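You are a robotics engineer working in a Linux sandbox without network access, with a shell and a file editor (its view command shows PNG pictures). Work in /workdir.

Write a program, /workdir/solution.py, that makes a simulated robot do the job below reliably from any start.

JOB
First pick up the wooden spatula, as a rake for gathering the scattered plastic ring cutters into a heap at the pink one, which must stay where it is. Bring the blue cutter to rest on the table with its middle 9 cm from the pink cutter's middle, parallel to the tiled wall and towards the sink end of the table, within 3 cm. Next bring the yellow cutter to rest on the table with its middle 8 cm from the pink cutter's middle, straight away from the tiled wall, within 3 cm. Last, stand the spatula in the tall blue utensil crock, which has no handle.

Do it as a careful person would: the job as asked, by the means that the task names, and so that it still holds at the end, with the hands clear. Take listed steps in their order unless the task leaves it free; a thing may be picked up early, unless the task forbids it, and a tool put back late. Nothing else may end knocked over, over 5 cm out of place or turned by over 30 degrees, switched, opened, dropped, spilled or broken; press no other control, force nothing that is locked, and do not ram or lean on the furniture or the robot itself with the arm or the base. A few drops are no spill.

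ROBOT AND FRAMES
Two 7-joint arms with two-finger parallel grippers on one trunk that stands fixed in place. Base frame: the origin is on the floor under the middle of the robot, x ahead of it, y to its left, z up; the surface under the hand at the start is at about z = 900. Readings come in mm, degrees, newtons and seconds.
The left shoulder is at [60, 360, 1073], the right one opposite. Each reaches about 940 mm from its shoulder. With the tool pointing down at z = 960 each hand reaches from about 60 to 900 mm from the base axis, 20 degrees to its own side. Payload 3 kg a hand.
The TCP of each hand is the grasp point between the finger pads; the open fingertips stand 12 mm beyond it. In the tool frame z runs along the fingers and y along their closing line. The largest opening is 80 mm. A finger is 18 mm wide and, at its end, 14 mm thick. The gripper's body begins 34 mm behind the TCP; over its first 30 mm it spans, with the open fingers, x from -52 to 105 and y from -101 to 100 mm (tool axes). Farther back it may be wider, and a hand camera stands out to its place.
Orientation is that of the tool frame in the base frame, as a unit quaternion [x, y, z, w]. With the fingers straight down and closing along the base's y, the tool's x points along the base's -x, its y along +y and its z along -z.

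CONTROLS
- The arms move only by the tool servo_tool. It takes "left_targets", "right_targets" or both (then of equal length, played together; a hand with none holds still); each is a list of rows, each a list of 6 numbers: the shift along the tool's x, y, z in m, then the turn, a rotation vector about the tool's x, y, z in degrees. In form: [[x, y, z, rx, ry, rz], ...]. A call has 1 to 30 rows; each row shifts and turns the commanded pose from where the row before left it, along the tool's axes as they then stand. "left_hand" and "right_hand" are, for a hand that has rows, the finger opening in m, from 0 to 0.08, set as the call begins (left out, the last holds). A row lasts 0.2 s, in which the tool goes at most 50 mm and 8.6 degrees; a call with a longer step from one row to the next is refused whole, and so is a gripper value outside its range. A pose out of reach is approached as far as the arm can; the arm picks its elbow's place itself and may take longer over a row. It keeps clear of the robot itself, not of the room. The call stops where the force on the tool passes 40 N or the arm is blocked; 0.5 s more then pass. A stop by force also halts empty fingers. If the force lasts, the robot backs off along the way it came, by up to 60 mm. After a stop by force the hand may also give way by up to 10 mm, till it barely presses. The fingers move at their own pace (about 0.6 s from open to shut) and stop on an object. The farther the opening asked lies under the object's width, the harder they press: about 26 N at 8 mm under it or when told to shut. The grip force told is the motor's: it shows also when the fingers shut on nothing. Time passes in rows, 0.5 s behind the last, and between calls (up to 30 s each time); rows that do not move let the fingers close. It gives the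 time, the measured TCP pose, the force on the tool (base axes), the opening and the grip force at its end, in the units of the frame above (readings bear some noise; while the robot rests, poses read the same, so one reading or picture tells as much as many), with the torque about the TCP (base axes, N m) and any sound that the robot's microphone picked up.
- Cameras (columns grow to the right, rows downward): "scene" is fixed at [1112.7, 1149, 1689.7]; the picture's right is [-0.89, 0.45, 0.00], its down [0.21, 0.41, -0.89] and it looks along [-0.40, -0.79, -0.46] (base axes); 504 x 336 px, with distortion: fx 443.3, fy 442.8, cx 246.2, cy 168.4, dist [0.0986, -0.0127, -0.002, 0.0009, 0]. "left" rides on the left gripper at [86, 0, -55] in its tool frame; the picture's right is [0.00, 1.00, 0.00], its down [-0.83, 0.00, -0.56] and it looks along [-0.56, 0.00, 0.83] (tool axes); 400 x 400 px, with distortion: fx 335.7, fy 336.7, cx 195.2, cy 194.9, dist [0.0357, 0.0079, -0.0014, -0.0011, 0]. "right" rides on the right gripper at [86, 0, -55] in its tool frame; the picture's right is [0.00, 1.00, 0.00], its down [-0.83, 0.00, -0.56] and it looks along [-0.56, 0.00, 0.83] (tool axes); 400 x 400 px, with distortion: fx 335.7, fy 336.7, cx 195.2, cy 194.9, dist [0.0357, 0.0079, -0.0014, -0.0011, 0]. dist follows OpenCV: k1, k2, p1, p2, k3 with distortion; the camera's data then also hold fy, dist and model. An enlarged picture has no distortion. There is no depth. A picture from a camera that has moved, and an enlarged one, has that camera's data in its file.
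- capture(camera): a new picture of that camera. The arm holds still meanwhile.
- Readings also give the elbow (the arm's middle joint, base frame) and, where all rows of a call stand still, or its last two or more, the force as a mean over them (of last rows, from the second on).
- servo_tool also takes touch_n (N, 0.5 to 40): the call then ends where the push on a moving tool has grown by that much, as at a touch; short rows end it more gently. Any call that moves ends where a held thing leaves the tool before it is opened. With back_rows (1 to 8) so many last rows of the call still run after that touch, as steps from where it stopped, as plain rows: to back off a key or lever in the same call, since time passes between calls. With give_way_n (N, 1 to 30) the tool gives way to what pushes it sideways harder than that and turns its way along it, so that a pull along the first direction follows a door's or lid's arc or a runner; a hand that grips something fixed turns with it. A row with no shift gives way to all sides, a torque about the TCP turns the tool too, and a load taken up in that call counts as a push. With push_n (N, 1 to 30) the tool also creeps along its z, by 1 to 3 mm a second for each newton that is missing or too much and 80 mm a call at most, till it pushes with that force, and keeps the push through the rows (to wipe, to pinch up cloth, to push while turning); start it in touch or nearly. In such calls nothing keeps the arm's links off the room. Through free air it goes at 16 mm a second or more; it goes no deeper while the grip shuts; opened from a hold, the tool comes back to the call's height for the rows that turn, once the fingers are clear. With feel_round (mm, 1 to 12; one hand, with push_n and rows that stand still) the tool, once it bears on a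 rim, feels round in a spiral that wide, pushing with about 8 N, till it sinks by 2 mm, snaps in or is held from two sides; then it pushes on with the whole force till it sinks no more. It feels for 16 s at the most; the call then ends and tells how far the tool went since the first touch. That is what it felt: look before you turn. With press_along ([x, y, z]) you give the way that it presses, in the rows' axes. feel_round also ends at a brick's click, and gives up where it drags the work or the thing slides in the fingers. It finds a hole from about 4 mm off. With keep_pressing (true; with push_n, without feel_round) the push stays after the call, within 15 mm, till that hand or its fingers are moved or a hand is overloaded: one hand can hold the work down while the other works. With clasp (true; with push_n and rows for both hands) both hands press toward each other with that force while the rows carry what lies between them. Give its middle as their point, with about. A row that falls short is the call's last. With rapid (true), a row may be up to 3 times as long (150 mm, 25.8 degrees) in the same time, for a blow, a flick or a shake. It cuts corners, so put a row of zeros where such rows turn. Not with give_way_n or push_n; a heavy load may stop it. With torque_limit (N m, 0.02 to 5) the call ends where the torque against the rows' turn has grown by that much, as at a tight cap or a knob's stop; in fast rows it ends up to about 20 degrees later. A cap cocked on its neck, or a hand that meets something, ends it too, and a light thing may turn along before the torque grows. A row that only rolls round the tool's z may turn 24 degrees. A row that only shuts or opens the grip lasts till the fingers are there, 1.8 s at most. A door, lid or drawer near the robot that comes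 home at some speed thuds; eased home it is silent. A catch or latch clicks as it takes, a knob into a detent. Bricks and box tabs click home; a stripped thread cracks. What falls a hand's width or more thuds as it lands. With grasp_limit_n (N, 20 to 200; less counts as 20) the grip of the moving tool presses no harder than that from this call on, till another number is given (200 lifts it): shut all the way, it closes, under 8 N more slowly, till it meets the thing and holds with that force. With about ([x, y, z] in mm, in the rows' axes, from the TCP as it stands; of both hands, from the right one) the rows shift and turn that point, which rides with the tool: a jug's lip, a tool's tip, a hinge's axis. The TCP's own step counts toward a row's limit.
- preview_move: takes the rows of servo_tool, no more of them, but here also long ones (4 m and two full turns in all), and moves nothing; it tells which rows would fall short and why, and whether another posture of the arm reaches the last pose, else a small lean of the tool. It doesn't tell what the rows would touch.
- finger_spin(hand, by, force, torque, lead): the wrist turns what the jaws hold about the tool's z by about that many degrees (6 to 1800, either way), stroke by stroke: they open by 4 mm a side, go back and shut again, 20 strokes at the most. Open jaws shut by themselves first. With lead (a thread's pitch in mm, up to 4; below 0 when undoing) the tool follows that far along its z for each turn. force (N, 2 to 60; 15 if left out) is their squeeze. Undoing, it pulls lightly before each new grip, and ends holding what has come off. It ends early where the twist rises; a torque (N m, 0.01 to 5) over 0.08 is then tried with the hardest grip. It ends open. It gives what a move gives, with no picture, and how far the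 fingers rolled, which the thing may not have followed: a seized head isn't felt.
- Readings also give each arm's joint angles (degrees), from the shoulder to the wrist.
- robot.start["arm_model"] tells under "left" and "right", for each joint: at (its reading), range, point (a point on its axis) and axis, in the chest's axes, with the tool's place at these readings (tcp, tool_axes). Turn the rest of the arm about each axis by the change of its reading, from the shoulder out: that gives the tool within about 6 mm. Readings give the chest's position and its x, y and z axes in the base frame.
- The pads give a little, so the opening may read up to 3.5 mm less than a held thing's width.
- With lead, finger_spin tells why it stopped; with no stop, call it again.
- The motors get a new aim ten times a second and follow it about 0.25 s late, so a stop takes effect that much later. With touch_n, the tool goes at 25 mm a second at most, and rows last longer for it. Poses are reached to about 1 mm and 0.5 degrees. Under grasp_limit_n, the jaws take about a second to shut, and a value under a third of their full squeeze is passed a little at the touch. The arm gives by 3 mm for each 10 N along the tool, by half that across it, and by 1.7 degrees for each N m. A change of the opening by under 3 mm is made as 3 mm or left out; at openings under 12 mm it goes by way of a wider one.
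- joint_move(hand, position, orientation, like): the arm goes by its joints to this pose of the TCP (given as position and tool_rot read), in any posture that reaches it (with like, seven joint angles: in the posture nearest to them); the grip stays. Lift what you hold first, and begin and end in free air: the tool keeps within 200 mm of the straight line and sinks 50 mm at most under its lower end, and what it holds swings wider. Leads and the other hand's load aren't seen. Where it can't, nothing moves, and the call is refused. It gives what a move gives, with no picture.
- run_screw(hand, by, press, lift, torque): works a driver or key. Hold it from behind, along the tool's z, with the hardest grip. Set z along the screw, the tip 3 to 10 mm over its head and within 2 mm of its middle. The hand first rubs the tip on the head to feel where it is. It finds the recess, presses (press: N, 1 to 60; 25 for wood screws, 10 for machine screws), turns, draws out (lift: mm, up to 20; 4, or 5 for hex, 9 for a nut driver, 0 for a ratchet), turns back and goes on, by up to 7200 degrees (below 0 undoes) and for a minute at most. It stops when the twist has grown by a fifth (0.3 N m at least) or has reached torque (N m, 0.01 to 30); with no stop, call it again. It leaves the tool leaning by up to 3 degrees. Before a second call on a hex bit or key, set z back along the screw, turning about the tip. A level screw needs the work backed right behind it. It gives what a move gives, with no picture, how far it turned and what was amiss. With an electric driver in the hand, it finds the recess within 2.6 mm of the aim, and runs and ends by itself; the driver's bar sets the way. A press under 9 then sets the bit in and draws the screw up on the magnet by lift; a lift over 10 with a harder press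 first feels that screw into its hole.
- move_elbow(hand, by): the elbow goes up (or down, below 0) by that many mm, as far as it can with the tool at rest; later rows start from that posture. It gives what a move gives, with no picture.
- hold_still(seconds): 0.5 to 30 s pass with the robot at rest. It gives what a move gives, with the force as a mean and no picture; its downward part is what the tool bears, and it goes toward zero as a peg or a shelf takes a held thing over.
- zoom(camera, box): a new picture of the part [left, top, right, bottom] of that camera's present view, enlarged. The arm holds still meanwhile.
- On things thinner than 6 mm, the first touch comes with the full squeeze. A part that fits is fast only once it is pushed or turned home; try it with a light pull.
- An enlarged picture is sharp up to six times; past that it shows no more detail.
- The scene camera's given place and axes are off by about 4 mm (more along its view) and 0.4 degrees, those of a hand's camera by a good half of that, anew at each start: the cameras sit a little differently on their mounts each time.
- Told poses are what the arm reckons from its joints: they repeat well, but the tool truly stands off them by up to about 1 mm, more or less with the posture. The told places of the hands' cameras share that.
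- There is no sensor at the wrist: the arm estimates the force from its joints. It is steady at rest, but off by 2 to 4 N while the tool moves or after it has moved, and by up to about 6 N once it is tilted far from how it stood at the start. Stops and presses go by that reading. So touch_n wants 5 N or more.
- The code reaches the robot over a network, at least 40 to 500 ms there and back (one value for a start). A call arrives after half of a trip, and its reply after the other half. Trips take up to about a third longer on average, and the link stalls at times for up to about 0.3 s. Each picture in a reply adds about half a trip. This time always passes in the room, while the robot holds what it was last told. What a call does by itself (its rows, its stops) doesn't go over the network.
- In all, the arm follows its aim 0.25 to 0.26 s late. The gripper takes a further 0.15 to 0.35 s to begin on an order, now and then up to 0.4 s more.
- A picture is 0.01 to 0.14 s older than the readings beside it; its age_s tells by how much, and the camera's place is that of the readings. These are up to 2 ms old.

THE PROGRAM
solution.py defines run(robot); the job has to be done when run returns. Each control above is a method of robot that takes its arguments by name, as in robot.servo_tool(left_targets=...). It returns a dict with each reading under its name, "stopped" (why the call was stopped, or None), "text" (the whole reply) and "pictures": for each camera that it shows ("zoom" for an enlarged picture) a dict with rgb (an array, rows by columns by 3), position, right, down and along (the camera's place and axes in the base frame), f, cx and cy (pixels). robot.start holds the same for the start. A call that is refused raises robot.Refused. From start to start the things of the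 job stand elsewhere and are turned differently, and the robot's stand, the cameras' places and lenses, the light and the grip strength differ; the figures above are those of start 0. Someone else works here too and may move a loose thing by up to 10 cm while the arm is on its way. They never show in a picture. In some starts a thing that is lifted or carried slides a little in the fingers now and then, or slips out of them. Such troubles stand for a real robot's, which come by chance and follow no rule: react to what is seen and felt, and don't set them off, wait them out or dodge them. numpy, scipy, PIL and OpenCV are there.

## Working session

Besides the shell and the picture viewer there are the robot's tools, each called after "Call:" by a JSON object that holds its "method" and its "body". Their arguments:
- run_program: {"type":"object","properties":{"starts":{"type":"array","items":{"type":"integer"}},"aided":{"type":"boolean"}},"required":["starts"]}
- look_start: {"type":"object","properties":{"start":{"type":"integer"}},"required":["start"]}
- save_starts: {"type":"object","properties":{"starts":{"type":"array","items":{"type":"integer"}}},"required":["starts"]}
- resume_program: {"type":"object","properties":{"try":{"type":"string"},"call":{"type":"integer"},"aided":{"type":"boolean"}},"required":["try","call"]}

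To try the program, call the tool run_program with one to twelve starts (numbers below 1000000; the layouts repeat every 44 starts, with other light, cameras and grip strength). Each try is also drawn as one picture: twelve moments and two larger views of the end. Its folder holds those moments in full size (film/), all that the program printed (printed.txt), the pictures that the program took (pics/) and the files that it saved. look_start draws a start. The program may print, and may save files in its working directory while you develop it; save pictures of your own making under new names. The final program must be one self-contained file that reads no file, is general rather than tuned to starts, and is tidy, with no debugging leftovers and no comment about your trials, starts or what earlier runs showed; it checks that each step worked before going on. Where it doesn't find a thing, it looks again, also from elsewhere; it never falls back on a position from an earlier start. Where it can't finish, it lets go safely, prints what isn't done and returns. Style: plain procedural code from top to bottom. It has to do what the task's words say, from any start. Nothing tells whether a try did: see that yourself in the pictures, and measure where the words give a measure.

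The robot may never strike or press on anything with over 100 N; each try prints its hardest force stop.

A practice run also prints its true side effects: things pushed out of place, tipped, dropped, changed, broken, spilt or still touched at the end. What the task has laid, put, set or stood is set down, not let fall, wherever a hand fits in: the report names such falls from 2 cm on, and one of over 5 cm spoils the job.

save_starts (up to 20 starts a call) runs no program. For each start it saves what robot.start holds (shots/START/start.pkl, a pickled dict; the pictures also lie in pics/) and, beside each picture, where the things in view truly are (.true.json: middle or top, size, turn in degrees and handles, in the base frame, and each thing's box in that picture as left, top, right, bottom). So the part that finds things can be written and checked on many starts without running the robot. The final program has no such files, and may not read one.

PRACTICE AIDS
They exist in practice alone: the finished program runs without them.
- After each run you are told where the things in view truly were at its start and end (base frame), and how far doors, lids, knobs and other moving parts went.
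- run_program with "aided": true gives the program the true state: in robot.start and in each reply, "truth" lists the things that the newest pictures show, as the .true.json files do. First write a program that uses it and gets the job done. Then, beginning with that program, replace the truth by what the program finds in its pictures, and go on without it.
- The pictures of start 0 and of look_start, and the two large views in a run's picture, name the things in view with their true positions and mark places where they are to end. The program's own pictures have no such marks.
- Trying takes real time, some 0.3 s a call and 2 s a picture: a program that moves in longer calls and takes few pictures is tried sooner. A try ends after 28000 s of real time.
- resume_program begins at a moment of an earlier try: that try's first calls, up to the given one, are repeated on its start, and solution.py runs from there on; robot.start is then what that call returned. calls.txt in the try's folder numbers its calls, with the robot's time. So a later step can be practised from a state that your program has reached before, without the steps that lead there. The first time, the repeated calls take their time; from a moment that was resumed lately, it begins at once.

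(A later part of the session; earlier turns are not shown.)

View /workdir/runs/013_start4/film.png

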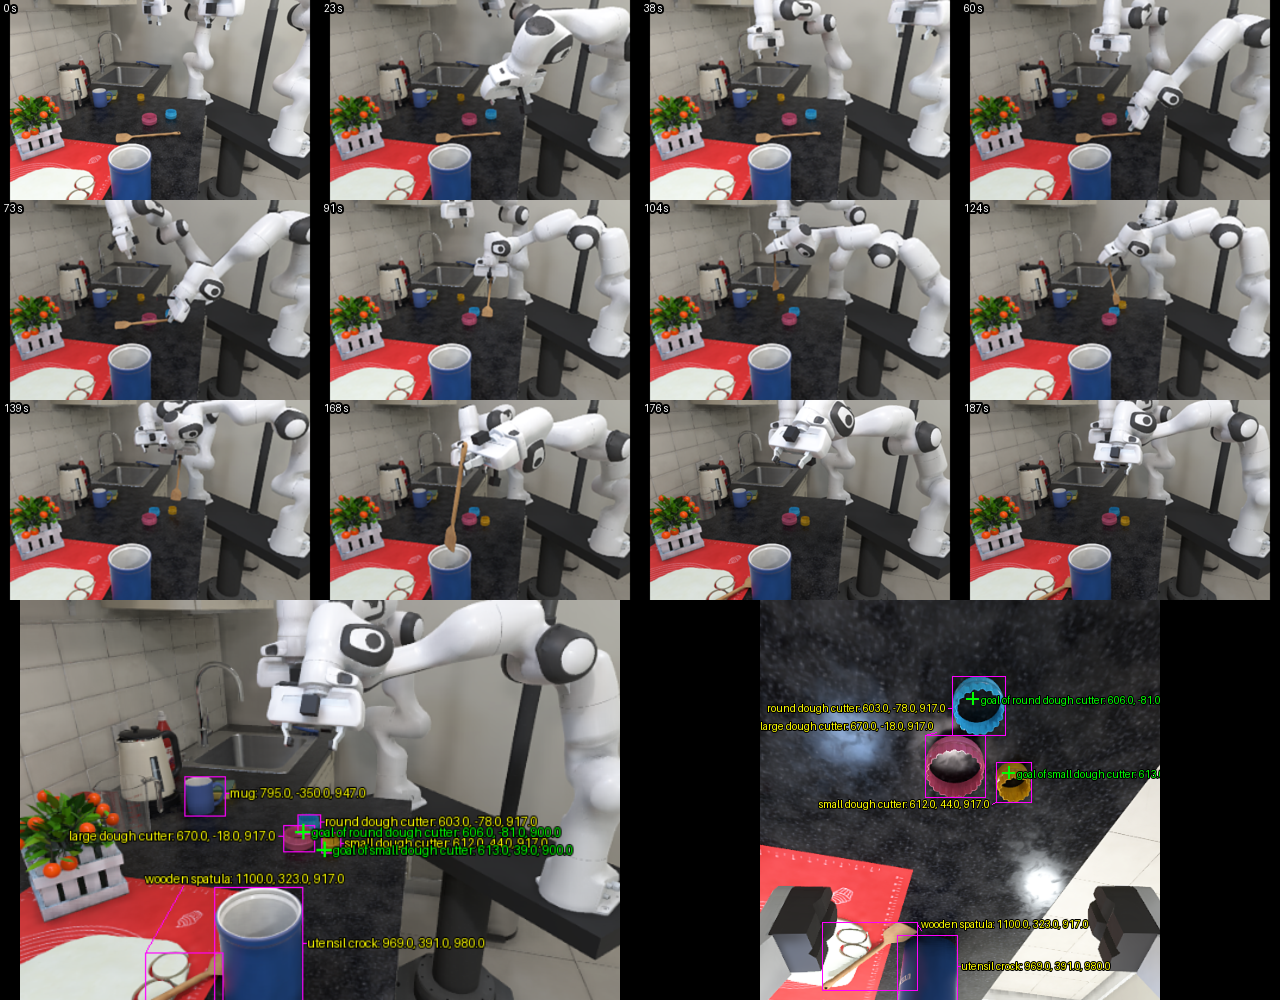

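```bash
cd /workdir && wc -l src/*.py && cat src/a_head.py src/c_move.py
```

```text
  111 src/a_head.py
  263 src/b_see.py
  245 src/c_move.py
  211 src/d_look.py
  357 src/e_job.py
   62 src/z_debug.py
 1249 total
"""Rake two ring cutters up to the pink one with the wooden spatula, then stand it in the crock.

One hand works with the spatula while the camera of the other hand watches the blade and the cutters.
Lengths are in mm and angles in degrees.  A hand's pose is (x, y, z, heading, pitch): at pitch 0 the
fingers point down, and a positive pitch tips them towards the heading.  A grip is (reach, slant, roll):
how far the blade's tip is from the finger pads, the angle from the fingers to the spatula (positive
towards the hand's camera), and the turn of the spatula about its own axis.
"""
import cv2
import numpy as np
from scipy.optimize import least_squares
from scipy.spatial.transform import Rotation

TABLE = 900.0
UP = np.array([0.0, 0.0, 1.0])
OTHER = {"left": "right", "right": "left"}

# Radius and height of the round things.
SHAPE = {"pink": (39.5, 34.0), "blue": (30.5, 34.0), "yellow": (23.5, 34.0), "crock": (61.0, 160.0)}
RINGS = ("pink", "blue", "yellow")

# Hue range and saturation range after white balance.
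COLOUR = {
    "pink": (330, 351, 0.33, 0.85),
    "blue": (182, 205, 0.42, 1.0),
    "yellow": (36, 56, 0.58, 1.0),
    "crock": (207, 255, 0.37, 1.0),
    "wood": (24, 41, 0.28, 0.62),
}

# Half width of the spatula against the distance from the tip of its blade.
LENGTH = 297.0
PROFILE = np.array([(0, 10), (5, 28), (45, 28), (59, 19), (71, 9), (77, 6.5), (256, 6.5), (266, 8),
                    (283, 10), (293, 8), (297, 3)])
STATIONS = np.r_[0, 5:80:8, 95:260:20, 270, 283, 293, 297]
OUTLINE = np.array([(s, side * np.interp(s, *PROFILE.T)) for s in STATIONS for side in (1, -1)]
                   + [(0, 0), (2, 19), (2, -19)])

# Balls (x, y, z, radius) that wrap the hand in its own frame, and (station, side, radius) for the spatula.
HAND_BALLS = np.array([(0, side * 27, 0, 11) for side in (1, -1)] + [(0, side * 32, -22, 14) for side in (1, -1)]
                      + [(0, y, -58, 24) for y in range(-78, 79, 26)] + [(0, y, -76, 33) for y in (-68, -23, 23, 68)]
                      + [(-33, 0, -66, 26), (86, 0, -62, 30), (45, 0, -90, 25),
                         (0, 0, -135, 48), (0, 0, -190, 55), (0, 0, -250, 52)], float)
SPATULA_BALLS = np.array([(station, side, 4) for station in (3, 24, 45) for side in (-24, 0, 24)]
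                         + [(station, 0, 10) for station in range(70, 297, 28)], float)
ARM_RADII = np.array([75.0, 80.0, 75.0, 85.0, 75.0])
CAMERA = np.array([86.0, 0.0, -55.0])
CAMERA_PITCH = 34.0
PADS = 10.0

# Kitchen things stand along the wall, under cupboards: the arms keep to the front strip of the counter.
FREE_DEPTH = 530.0
CLUTTER_TOP, CUPBOARD_BOTTOM = TABLE + 300, TABLE + 500

# Where the left hand goes for a first look round (x, y, heading, pitch); the right hand mirrors it.
SURVEY = ((400, 280, 20, 30), (350, 260, 0, -20), (330, 300, -40, -5), (330, 380, 40, -25), (500, 240, 0, -35))

BEST_GRIP = np.array([243.0, 50.0, 0.0])
TOUCH = 7.0
SKIM, HOVER = 7.0, 52.0
CARRY = (0, TABLE + 75, TABLE + 205)
STANDOFF, STROKE = 18.0, 110.0
CLOSE_ENOUGH, LEEWAY = 13.0, 19.0
MOST_STEPS = 120

RANDOM = np.random.default_rng(0)


class GiveUp(Exception):
    """The job cannot go on."""


# ---------------------------------------------------------------- geometry

def unit(vectors):
    return vectors / np.maximum(np.linalg.norm(vectors, axis=-1, keepdims=True), 1e-9)


def direction(azimuth, elevation=0.0):
    a, e = np.broadcast_arrays(np.radians(azimuth), np.radians(elevation))
    return np.stack([np.cos(a) * np.cos(e), np.sin(a) * np.cos(e), np.sin(e)], -1)


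def azimuth(vectors):
    return np.degrees(np.arctan2(vectors[..., 1], vectors[..., 0]))


def wrap(angle):
    return (angle + 180) % 360 - 180


def level_distance(a, b):
    return np.linalg.norm(a[..., :2] - b[..., :2], axis=-1)


def segment_distance(point, a, b):
    run = b - a
    share = np.clip(((point - a) * run).sum(-1) / np.maximum((run * run).sum(-1), 1e-9), 0, 1)
    return np.linalg.norm(a + share[..., None] * run - point, axis=-1)


def search(cost, start, spread, rounds=10, count=120):
    """Minimise a batched cost by drawing ever closer round the best trials."""
    mean, cover = np.array(start, float), np.diag(np.square(spread)).astype(float)
    for _ in range(rounds):
        trials = RANDOM.multivariate_normal(mean, cover, count)
        trials[0] = mean
        steps = trials[np.argsort(cost(trials))[:count // 10]] - mean
        mean, cover = mean + steps.mean(0), 0.15 * cover + 0.85 * steps.T @ steps / len(steps)
    return mean


# ---------------------------------------------------------------- arms

def tool_frames(poses):
    heading, pitch = poses[..., 3], poses[..., 4]
    return np.stack([-direction(heading, pitch), direction(heading + 90), direction(heading, pitch - 90)], -1)


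def hand_pose(job, hand):
    frame = Rotation.from_quat(job["reading"][hand + "_tool_rot"]).as_matrix()
    heading = azimuth(frame[:, 1]) - 90
    pitch = np.degrees(np.arctan2(frame[:, 2] @ direction(heading), -frame[2, 2]))
    return np.r_[job["reading"][hand + "_position"], heading, pitch]


def held(poses, grips):
    """Tip, axis and cross direction of the spatula in a hand."""
    heading, pitch = poses[..., 3], poses[..., 4]
    reach, slant, roll = grips[..., :1], grips[..., 1], np.radians(grips[..., 2:])
    axis = direction(heading, pitch - 90 - slant)
    across = np.cos(roll) * direction(heading + 90) + np.sin(roll) * direction(heading, pitch - slant)
    return poses[..., :3] + PADS * direction(heading, pitch - 90) + reach * axis, axis, across


def tip_shift(poses, grip):
    """What to add to a hand's poses to have them name the place of the spatula's tip, if it holds one."""
    shift = np.zeros_like(poses)
    if grip is not None:
        shift[..., :3] = held(poses, grip)[0] - poses[..., :3]
    return shift


def arm_chain(job, hand, joints):
    """Tool position, tool frame, joint points and joint axes for rows of joint angles."""
    arm = job["arms"][hand]
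    turn, shift = np.tile(np.eye(3), (len(joints), 1, 1)), np.array(job["reading"]["chest position"])
    points, axes = [], []
    for point, axis, angle in zip(arm["point"], arm["axis"], np.radians(joints - arm["at"]).T):
        points.append(turn @ point + shift)
        axes.append(turn @ axis)
        turn = turn @ Rotation.from_rotvec(np.outer(angle, axis)).as_matrix()
        shift = points[-1] - turn @ point
    return turn @ arm["tcp"] + shift, turn @ arm["tool_axes"].T, np.stack(points, 1), np.stack(axes, 1)


def track(job, hand, joints, paths):
    """Follow paths of poses by least joint motion: the joint angles, the joint points and the worst miss."""
    joints = np.tile(joints, (len(paths), 1)).astype(float)
    angles, chains, worst = [], [], np.zeros(len(paths))
    for poses in paths.transpose(1, 0, 2):
        frames = tool_frames(poses)
        for _ in range(4):
            position, frame, points, axes = arm_chain(job, hand, joints)
            turn = Rotation.from_matrix(frames @ frame.transpose(0, 2, 1)).as_rotvec()
            error = np.hstack([(poses[:, :3] - position) / 300, turn])
            effect = np.concatenate([np.cross(axes, position[:, None] - points) / 300, axes], 2)
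            step = effect @ np.linalg.solve(effect.transpose(0, 2, 1) @ effect + 2e-3 * np.eye(6), error[..., None])
            joints = np.clip(joints + np.clip(np.degrees(step[..., 0]), -25, 25), *job["arms"][hand]["range"].T)
        worst = np.maximum(worst, 300 * np.linalg.norm(error, axis=1))
        angles.append(joints)
        chains.append(points)
    return np.stack(angles, 1), np.stack(chains, 1), worst


def strain(job, hand, joints):
    """0 for an easy posture; 1 or more near a joint's stop, with the arm stretched or the wrist straight."""
    low, high = job["arms"][hand]["range"].T
    room = np.minimum(joints - low, high - joints).min(-1)
    return np.maximum.reduce([(28 - room) / 22, (55 - joints[..., 3]) / 25, (35 - joints[..., 5]) / 50,
                              np.zeros_like(room)])


def tool_balls(poses, grip):
    centres = poses[..., None, :3] + HAND_BALLS[:, :3] @ tool_frames(poses).swapaxes(-1, -2)
    if grip is None:
        return centres, HAND_BALLS[:, 3]
    tip, axis, across = (part[..., None, :] for part in held(poses, grip))
    wood = tip - SPATULA_BALLS[:, :1] * axis + SPATULA_BALLS[:, 1:2] * across
    return np.concatenate([centres, wood], -2), np.r_[HAND_BALLS[:, 3], SPATULA_BALLS[:, 2]]


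def arm_balls(points):
    shoulder, elbow, wrist = points[..., 1, :], points[..., 3, :], points[..., 4, :]
    return np.stack([(shoulder + 2 * elbow) / 3, elbow, (2 * elbow + wrist) / 3, (elbow + 2 * wrist) / 3, wrist], -2)


def body_balls(job, hand, poses, joints, grip):
    centres, radii = tool_balls(poses, grip)
    return np.concatenate([arm_balls(arm_chain(job, hand, joints)[2]), centres], -2), np.r_[ARM_RADII, radii]


def resting_balls(job, hand):
    joints = np.array([job["reading"][hand + "_joint angles"]])
    return body_balls(job, hand, hand_pose(job, hand)[None], joints, job["grip"] if job["holder"] == hand else None)


def clearance(job, centres, radii, skip=None):
    """The least gap between balls and the things on the counter or along the wall."""
    gap = np.full(centres.shape[:-1], 500.0)
    height = centres[..., 2]
    if job["counter"] is not None:
        gap = np.maximum(FREE_DEPTH - counter_depth(job["counter"], centres),
                         np.minimum(height - CLUTTER_TOP, CUPBOARD_BOTTOM - height))
    for name, foot in job["things"].items():
        if name != skip:
            beside, above = level_distance(centres, foot) - SHAPE[name][0], height - TABLE - SHAPE[name][1]
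            gap = np.minimum(gap, np.where((beside > 0) & (above > 0), np.hypot(beside, above),
                                           np.maximum(beside, above)))
    return (gap - radii).min(-1)


def ball_gap(centres, radii, other_centres, other_radii):
    """The least gap between each set of balls and all balls of the other arm."""
    others = other_centres.reshape(-1, 3)
    square = (centres ** 2).sum(-1)[..., None] + (others ** 2).sum(-1) - 2 * centres @ others.T
    return (np.sqrt(np.maximum(square, 0)) - radii[:, None] - np.resize(other_radii, len(others))).min((-2, -1))


def fall_risk(job, poses, grip):
    """0 where a spatula that left the fingers would lie on the counter, clear of the pink cutter; else up to 1."""
    tip, axis, _ = held(poses, grip)
    back = -unit(axis * (1, 1, 0)) * np.clip(np.hypot(axis[..., :1], axis[..., 1:2]) / 0.25, 0, 1)
    scatter = 50 + 0.3 * (tip[..., 2] - TABLE) + 110 * (1 - np.linalg.norm(back, axis=-1))
    off = np.clip(0.5 - counter_margin(job["counter"], tip + 120 * back) / (2 * scatter), 0, 1)
    near_pink = segment_distance(job["things"]["pink"][:2], tip[..., :2], (tip + LENGTH * back)[..., :2])
    return np.maximum(off, 0.3 * np.clip((80 - near_pink) / 40, 0, 1))


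def routes_to(job, hand, start, joints, stops, levels):
    """For each level and each row of stops, the waypoints: up to the level, across, then the stops."""
    arm = job["arms"][hand]
    sense = -np.sign(arm["axis"][6] @ arm["tool_axes"][2])
    shoulder = arm["point"][1]
    swing = wrap(azimuth(stops[:, 0, :3] - shoulder) - azimuth(start[:3] - shoulder))
    centred = start[3] + swing + sense * (arm["range"][6].mean() - joints[6])
    stops = np.tile(stops, (len(levels), 1, 1))
    centred, levels = np.tile(centred, len(levels)), np.repeat(levels, len(centred))
    stops[..., 3] += (centred + wrap(stops[:, 0, 3] - centred) - stops[:, 0, 3])[:, None]
    routes = np.concatenate([np.tile(start, (len(stops), 2, 1)), stops[:, :1], stops], 1)
    routes[:, 1:3, 2] = np.maximum(routes[:, 1:3, 2], levels[:, None])
    return routes


def leg_times(routes):
    legs = np.diff(routes, axis=-2)
    return np.maximum(np.linalg.norm(legs[..., :3], axis=-1) / 200, np.linalg.norm(legs[..., 3:], axis=-1) / 38)


def fill_in(routes, counts):
    return np.concatenate([np.linspace(routes[:, leg], routes[:, leg + 1], count + 1, axis=1)[:, 1:]
                           for leg, count in enumerate(counts)], 1)


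def plan(job, hand, stops, costs, levels, grip=None, touching=None, others=None, passing=None):
    """The cheapest route through one row of stops that the arm can follow clear of everything, or None.

    Costs are in seconds.  With a grip, the stops name the spatula's tip.  The last leg may touch the
    thing named by touching.  The route keeps off the balls in passing and ends clear of those in others.
    """
    pose, joints = hand_pose(job, hand), np.array(job["reading"][hand + "_joint angles"])
    routes = routes_to(job, hand, pose + tip_shift(pose, grip), joints, stops, levels)
    times = leg_times(routes)
    costs = np.tile(costs, len(levels)) + times.sum(1)
    counts = np.clip(np.ceil(times.max(0) / 0.4), 1, 10).astype(int)
    paths = fill_in(routes, 2 * counts)
    paths -= tip_shift(paths, grip)

    centres, radii = tool_balls(paths, grip)
    last, first = 2 * counts[-1], 2 * counts[0]
    gaps = np.hstack([clearance(job, centres[:, :-last], radii), clearance(job, centres[:, -last:], radii, touching)])
    gaps[:, :first] += max(0.0, 6 - clearance(job, *tool_balls(pose, grip)))
    costs += np.where(gaps.min(1) < 4, np.inf, np.maximum(14 - gaps[:, first:].min(1), 0) / 2)
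    if grip is not None:
        spent = np.repeat(times / (2 * counts), 2 * counts, axis=1)
        spent[:, -last:] += 4 / last
        costs += 5 * (fall_risk(job, paths, grip) * spent).sum(1)

    order = np.argsort(costs)[:np.isfinite(costs).sum()]
    for batch in (order[begin:begin + 50] for begin in range(0, min(len(order), 400), 50)):
        angles, chains, miss = track(job, hand, joints, paths[batch, 1::2])
        arm = arm_balls(chains)
        gap = np.minimum(clearance(job, arm, ARM_RADII), (arm[..., 2] - ARM_RADII - TABLE).min(-1)).min(1)
        if others is not None:
            body, sizes = np.concatenate([arm, centres[batch, 1::2]], 2), np.r_[ARM_RADII, radii]
            apart = ball_gap(body, sizes, *passing)
            gap = np.minimum.reduce([gap, ball_gap(body[:, -1], sizes, *others) - 20,
                                     apart.min(1) + max(0.0, 15 - apart[:, 0].max())])
        strains = strain(job, hand, angles)
        allowed = max(1.0, strain(job, hand, joints) + 0.1)
        fine = (miss < 4) & (gap > 10) & (strains.max(1) < allowed) & (strains[:, -1] < 1)
        TRACE.append(("why", len(order), len(batch), (miss < 4).sum(), (gap > 10).sum(), (strains.max(1) < allowed).sum(), fine.sum()))
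        if fine.any():
            totals = np.where(fine, costs[batch] + 4 * strains[:, counts[:2].sum() - 1:].max(1), np.inf)
            best = np.argmin(totals)
            marks = np.cumsum(counts) - 1
            return {"route": routes[batch[best], 1:], "choice": batch[best] % len(stops), "cost": totals[best],
                    "balls": body_balls(job, hand, paths[batch[best], 1::2], angles[best], grip), "marks": marks,
                    "q": angles[best, marks]}
    return None


def follow(job, hand, route, grip=None, step=44.0, **options):
    """Take the hand through waypoints (of the spatula's tip, with a grip); true if it got to the last."""
    pose = hand_pose(job, hand)
    route = np.vstack([pose + tip_shift(pose, grip), route])
    route[:, 3] = np.unwrap(route[:2, 3], period=360)[1] + np.r_[wrap(route[0, 3] - route[1, 3]),
                                                                 route[1:, 3] - route[1, 3]]
    dense = fill_in(route[None], [20] * (len(route) - 1))[0]
    dense = np.vstack([pose, dense - tip_shift(dense, grip)])
    dense[0, 3] = route[0, 3]
    moves = np.diff(dense, axis=0)
    effort = np.maximum(np.linalg.norm(moves[:, :3], axis=1) / step, np.linalg.norm(moves[:, 3:], axis=1) / 7.6)
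    poses = []
    for leg, shares in enumerate(effort.reshape(-1, 20)):
        if shares.sum() > 0.02 or not poses and leg == len(route) - 2:
            spent = np.r_[0, np.cumsum(shares)]
            marks = np.linspace(0, spent[-1], 2 + int(spent[-1]))[1:]
            poses += list(np.transpose([np.interp(marks, spent, part) for part in dense[20 * leg:20 * leg + 21].T]))
    poses = np.array(poses)
    frames = np.vstack([Rotation.from_quat([job["reading"][hand + "_tool_rot"]]).as_matrix(), tool_frames(poses)])
    shifts = np.einsum("nij,ni->nj", frames[:-1], np.diff(np.vstack([pose[:3], poses[:, :3]]), axis=0))
    turns = Rotation.from_matrix(frames[:-1].transpose(0, 2, 1) @ frames[1:]).as_rotvec(degrees=True)
    rows = np.hstack([shifts / 1000, turns]).tolist()
    for begin in range(0, len(rows), 30):
        job["reading"] = job["robot"].servo_tool(**{hand + "_targets": rows[begin:begin + 30]}, **options)
        if job["reading"]["stopped"]:
            return False
    miss = hand_pose(job, hand) - poses[-1]
    return np.linalg.norm(miss[:3]) < 8 and np.abs(wrap(miss[3:])).max() < 4


def raise_elbow(job, hand):
    """Undo the sideways drift that an elbow gathers over many moves."""
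    if abs(job["reading"][hand + "_joint angles"][2]) > 28 and job["elbows"].get(hand) != job["reading"][hand + "_elbow"]:
        job["reading"] = job["robot"].move_elbow(hand=hand, by=400)
        job["elbows"][hand] = job["reading"][hand + "_elbow"]


def set_fingers(job, hand, opening):
    job["reading"] = job["robot"].servo_tool(**{hand + "_targets": [[0.0] * 6] * 3, hand + "_hand": opening / 1000})


def holds_something(job, hand):
    return 5 < job["reading"][hand + "_gripper_width"] < 25 and job["reading"][hand + "_grip_force"] > 5
```

```bash
cd /workdir && cat src/b_see.py
```

```text
# ---------------------------------------------------------------- pictures

def develop(picture, camera, shift=(0, 0)):
    """The picture with its colours balanced on the dark, neutral counter."""
    image = cv2.GaussianBlur(picture["rgb"].astype(np.float32), (0, 0), 0.7) / 255
    patches = cv2.blur(image, (5, 5))[::4, ::4].reshape(-1, 3)
    low, high = patches.min(1), patches.max(1)
    grey = patches[(low > 0.07) & (high < 0.5) & (low > 0.6 * high)]
    if len(grey) > 100:
        image /= np.median(grey / grey.mean(1, keepdims=True), 0)
    view = {key: np.array(picture[key], float) for key in ("position", "right", "down", "along")}
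    view["camera"] = camera
    view["lens"] = np.array([[picture["f"], 0, picture["cx"] + shift[0]],
                             [0, picture.get("fy", picture["f"]), picture["cy"] + shift[1]], [0, 0, 1]])
    view["dist"] = np.array(picture.get("dist", np.zeros(5)), float)
    view["hsv"] = cv2.cvtColor(image, cv2.COLOR_RGB2HSV)
    view["blobs"] = {}
    return view


def rays(view, pixels):
    flat = cv2.undistortPoints(np.array(pixels, float).reshape(-1, 1, 2), view["lens"], view["dist"])[:, 0]
    return unit(flat[:, :1] * view["right"] + flat[:, 1:] * view["down"] + view["along"])


def on_level(view, pixels, z):
    lines = rays(view, pixels)
    return view["position"] + lines * (z - view["position"][2]) / np.minimum(lines[:, 2:], -0.02)


def project(view, points):
    """The pixels at which points appear, and the mm per pixel there."""
    offset = points - view["position"]
    depth = np.maximum(offset @ view["along"], 1.0)
    flat = np.clip(np.stack([offset @ view["right"], offset @ view["down"]], -1) / depth[..., None], -2, 2)
    square = (flat * flat).sum(-1, keepdims=True)
    flat *= np.maximum(1 + view["dist"][0] * square + view["dist"][1] * square ** 2, 0.8)
    return flat * view["lens"].diagonal()[:2] + view["lens"][:2, 2], depth / view["lens"][0, 0]


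def sample(view, image, points):
    """An image's values at a table of points (NaN outside the picture), and the mm per pixel there."""
    pixels, scale = project(view, points)
    return cv2.remap(image.astype(np.float32), pixels.astype(np.float32), None, cv2.INTER_LINEAR,
                     borderValue=np.nan), scale


def blobs(view, colour):
    """The pixels of each patch of a colour, and everywhere the distance to the edge of the patches."""
    if colour not in view["blobs"]:
        hue, saturation, value = cv2.split(view["hsv"])
        least_hue, most_hue, least_saturation, most_saturation = COLOUR[colour]
        mask = ((hue > least_hue) & (hue < most_hue) & (saturation > least_saturation)
                & (saturation < most_saturation))
        chroma = saturation * value * mask
        mask &= (chroma > 0.07) & (chroma > 0.35 * cv2.dilate(chroma, np.ones((3, 3))))
        count, labels = cv2.connectedComponents(cv2.dilate(mask.astype(np.uint8), np.ones((7, 7))))
        labels *= mask
        sizes = np.bincount(labels.ravel(), minlength=count)
        largest = [label for label in 1 + np.argsort(-sizes[1:])[:4] if sizes[label] >= 25]
        patches = [np.argwhere(labels == label)[:, ::-1] for label in largest]
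        solid = np.isin(labels, largest).astype(np.uint8)
        if colour in RINGS:
            for patch in patches:
                cv2.fillConvexPoly(solid, cv2.convexHull(patch.astype(np.int32)), 1)
        outside, inside = (cv2.distanceTransform(part, cv2.DIST_L2, 3) for part in (1 - solid, solid))
        view["blobs"][colour] = patches, np.minimum(np.where(solid, 0.5 - inside, outside - 0.5), 400)
    return view["blobs"][colour]


def misfit(view, colour, outlines, tolerance):
    """For each outline point: 0 on the edge of a patch of the colour, up to 1 far from it or unseen."""
    pixels, scale = sample(view, blobs(view, colour)[1], outlines)
    error = np.square(pixels * scale / np.hypot(tolerance, scale))
    return np.nan_to_num(error / (1 + error), nan=1.0)


def round_outline(view, name, near):
    """The outline of the coloured part of a round thing that stands near a place, from its foot."""
    radius, height = SHAPE[name]
    towards = azimuth(view["position"] - near)
    spread = np.degrees(np.arccos(min(radius / level_distance(view["position"], near), 1.0)))
    front, back = np.linspace(-spread, spread, 2 + int(spread / 8)), np.linspace(spread, 360 - spread, 14)
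    sides = [radius * direction(towards + side) + share * height * UP
             for side in (-spread, spread) for share in np.linspace(0, 1, 2 + int(height / 20))[1:-1]]
    if name == "crock":
        foot, rim = radius * direction(towards + front) + 4 * UP, radius * direction(towards + front) - 3 * UP
    else:
        foot, rim = radius * direction(towards + front), (radius - 1.5) * direction(towards + back)
    return np.vstack([foot, rim + height * UP, sides])


def find_round(views, name, counter=None):
    """The foot of a cutter or of the crock from the view that shows it best, or None."""
    radius, height = SHAPE[name]
    best, best_merit = None, 0.0
    for view in views:
        for patch in blobs(view, name)[0]:
            spots = on_level(view, patch[::1 + len(patch) // 200], TABLE + height / 2)
            foot = spots.mean(0) - height / 2 * UP
            scale = project(view, foot)[1]
            if (not radius < np.ptp(spots, axis=0).max() < 4 * (radius + height) or np.hypot(*foot[:2]) > 1400
                    or len(patch) * scale ** 2 < 0.4 * radius * height
                    or counter is not None and counter_margin(counter, foot) < -90):
                continue

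            def cost(trials):
                return misfit(view, name, outline + np.pad(trials, ((0, 0), (0, 1)))[:, None], tolerance).mean(1)

            for tolerance, spread, rounds in ((radius / 5, radius / 2, 6), (2 + radius / 25, 3.0, 4)):
                outline = round_outline(view, name, foot) + TABLE * UP
                foot[:2] = search(cost, foot[:2], [spread] * 2, rounds, count=70)
            match = 1 - cost(foot[None, :2])[0]
            TRACE.append((name, foot, match, view))
            if (match - 0.52) / scale > best_merit:
                best, best_merit = foot, (match - 0.52) / scale
    return best


def camera_shifts(views, counter):
    """The pixel shift of each hand's camera that makes its sightings of the round things agree."""
    names, hands = list(SHAPE), list(OTHER)
    sightings = [(view, index, find_round([view], name, counter)) for view in views for index, name in enumerate(names)]
    sightings = [sighting for sighting in sightings if sighting[2] is not None]
    guess = np.zeros((2 + len(names), 2))
    for _, index, foot in sightings:
        guess[2 + index] = foot[:2]

    def errors(values):
        values = values.reshape(-1, 2)
        gaps = [project(view, np.r_[values[2 + index], TABLE])[0] - project(view, foot)[0]
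                + values[hands.index(view["camera"])] for view, index, foot in sightings]
        return np.vstack([*gaps, 0.25 * values[:2]]).ravel()

    return dict(zip(hands, least_squares(errors, guess.ravel(), loss="soft_l1").x.reshape(-1, 2)))


def spatula_outline(tip, axis, across):
    """Outline points for spatulas whose axes point from the handle to the tip."""
    return tip[:, None] - OUTLINE[:, :1] * axis[:, None] + OUTLINE[:, 1:] * across[:, None]


def lying(places):
    """Tip, axis and cross direction of spatulas at (x, y, yaw, tilt) with the lower end on the counter."""
    axis = direction(places[:, 2], places[:, 3])
    middle = np.c_[places[:, :2], TABLE + 6 + LENGTH / 2 * np.abs(axis[:, 2])]
    return middle + LENGTH / 2 * axis, axis, direction(places[:, 2] + 90)


def lying_misfit(view, places, tolerance):
    return misfit(view, "wood", spatula_outline(*lying(places)), tolerance).mean(1)


def find_spatula(views, things):
    """Where the spatula lies, as (x, y, yaw, tilt), and whether the views are enough to be sure of its tilt."""
    def fit(views, start, tolerance, tilt_spread):
        return search(lambda trials: np.mean([lying_misfit(view, trials, tolerance) for view in views], 0)
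                      + 0.004 * np.abs(trials[:, 3]), start, [8, 8, 3, tilt_spread], rounds=9)

    found = []
    for view in views:
        fits = []
        for patch in blobs(view, "wood")[0][:2]:
            spots = on_level(view, patch[::1 + len(patch) // 300], TABLE + 6)[:, :2]
            middle = spots.mean(0)
            line = np.linalg.svd(spots - middle, full_matrices=False)[2][0]
            along = (spots - middle) @ line
            if not 100 < np.ptp(along) < 450 or np.hypot(*middle) > 1200:
                continue
            for shift in (along.max() - LENGTH / 2, along.min() + LENGTH / 2):
                for yaw in (azimuth(line), azimuth(-line)):
                    place = fit([view], [*(middle + shift * line), yaw, 0], 5.0, 4)
                    fits.append((1 - lying_misfit(view, place[None], 3.0)[0], place, view))
        found += [best for best in sorted(fits, key=lambda entry: -entry[0])[:1] if best[0] > 0.58]
    if not found:
        return None, False
    place = max(found, key=lambda entry: entry[0])[1]
    agreeing = [view for _, other, view in found
                if level_distance(place, other) < 80 and abs(wrap(place[2] - other[2])) < 30]
    ends = place[:2] + np.outer((-LENGTH / 2, LENGTH / 2), direction(place[2])[:2])
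    if any(segment_distance(foot[:2], *ends) < SHAPE[name][0] + 35 for name, foot in things.items()):
        return fit(agreeing, place, 6.0, 6), len(agreeing) > 1
    return fit(agreeing, place * (1, 1, 1, 0), 6.0, 0), True


def find_wall(views):
    """The level direction away from the tiled wall, from the straight edges and grout lines in view."""
    starts, ends = [], []
    for view in views:
        grey = cv2.createCLAHE(4.0, (4, 4)).apply(cv2.convertScaleAbs(view["hsv"][..., 2], alpha=240))
        lines = cv2.createLineSegmentDetector().detect(grey)[0]
        lines = np.zeros((1, 4)) if lines is None else lines[:, 0]
        starts.append(rays(view, lines[:, :2]))
        ends.append(rays(view, lines[:, 2:]))
    starts, ends = np.vstack(starts), np.vstack(ends)
    lengths = np.linalg.norm(ends - starts, axis=1)
    starts, ends, lengths = starts[lengths > 0.04], ends[lengths > 0.04], lengths[lengths > 0.04]
    middles, normals = unit(starts + ends), unit(np.cross(starts, ends))
    turns = np.arange(0, 360, 0.5)
    expected = unit(np.cross(middles[:, None], direction(turns)))
    skew = np.degrees(np.linalg.norm(np.cross(expected, normals[:, None]), axis=-1))
    votes = lengths[:, None] * np.exp(-np.square(skew / 1.5))
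    square = turns[np.argmax(votes.sum(0).reshape(4, -1).sum(0))]
    choices = square + 90 * np.arange(4)
    tiles = [votes[(middles[:, 2] > -0.5) & (middles @ direction(away) < -0.4), int((away + 90) % 360 * 2)].sum()
             for away in choices]
    TRACE.append(("wall", square, np.round(tiles, 2)))
    return direction(choices[np.argmax(tiles)])


def find_counter(views, origin, away):
    """The counter's axes, and how far its dark top reaches from a place on it to the end and to the front."""
    sinkward = np.cross(UP, away)
    steps = np.arange(0, 900, 4.0)

    def edge(outward, sideways, offsets):
        points = origin + steps[:, None, None] * outward + offsets[:, None] * sideways
        pale = np.array([sample(view, (view["hsv"][..., 2] > 0.42) & (view["hsv"][..., 1] < 0.3), points)[0]
                         for view in views])
        share = np.nansum(pale, (0, 2)) / np.maximum(np.isfinite(pale).sum((0, 2)), 1)
        rise = np.convolve(share, np.r_[np.ones(8), -np.ones(8)] / 8, "same")
        rise[:10] = 0
        TRACE.append(("edge", rise.max()))
        return steps[np.argmax(rise)] if rise.max() > 0.35 else None

    front = edge(away, sinkward, np.arange(-300, 160, 10.0))
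    end = None if front is None else edge(sinkward, away, front - np.arange(30, 300, 10.0))
    return None if end is None else {"origin": origin, "sinkward": sinkward, "away": away, "end": end, "front": front}


def counter_depth(counter, points):
    return counter["front"] - (points - counter["origin"]) @ counter["away"]


def counter_margin(counter, points):
    """How far points lie inside the free strip of the counter."""
    depth = counter_depth(counter, points)
    to_end = counter["end"] - (points - counter["origin"]) @ counter["sinkward"]
    return np.minimum(np.minimum(depth, FREE_DEPTH - depth), to_end)


def find_grip(view, pose, grip):
    """How the spatula now sits in the fingers of a hand that the view shows, or None."""
    def cost(trials, tolerance):
        return misfit(view, "wood", spatula_outline(*held(pose, trials)), tolerance).mean(1)

    reach, slant = np.meshgrid(np.arange(90, 296, 8.0), grip[1] + np.arange(-36, 37, 2.0))
    trials = np.c_[reach.ravel(), slant.ravel(), np.full(reach.size, grip[2])]
    best = trials[np.argmin(cost(trials, 8.0))]
    best = search(lambda trials: cost(trials, 4.0) + 0.002 * np.abs(trials[:, 2] - grip[2]), best, [6, 2, 8], 7, 80)
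    errors = misfit(view, "wood", spatula_outline(*held(pose, best[None])), 4.0)[0]
    TRACE.append(("grip", best, 1 - errors[OUTLINE[:, 0] < 80].mean(), 1 - errors.mean()))
    return best if errors[OUTLINE[:, 0] < 80].mean() < 0.42 else None


def wood_in_crock(view, crock):
    """Whether the view shows a handle that comes out of the crock's mouth."""
    pixels = np.vstack([np.zeros((1, 2)), *blobs(view, "wood")[0]])
    radius, height = SHAPE["crock"]
    in_mouth = level_distance(on_level(view, pixels, TABLE + height), crock) < radius - 8
    return in_mouth.sum() * project(view, crock + height * UP)[1] ** 2 > 80
```

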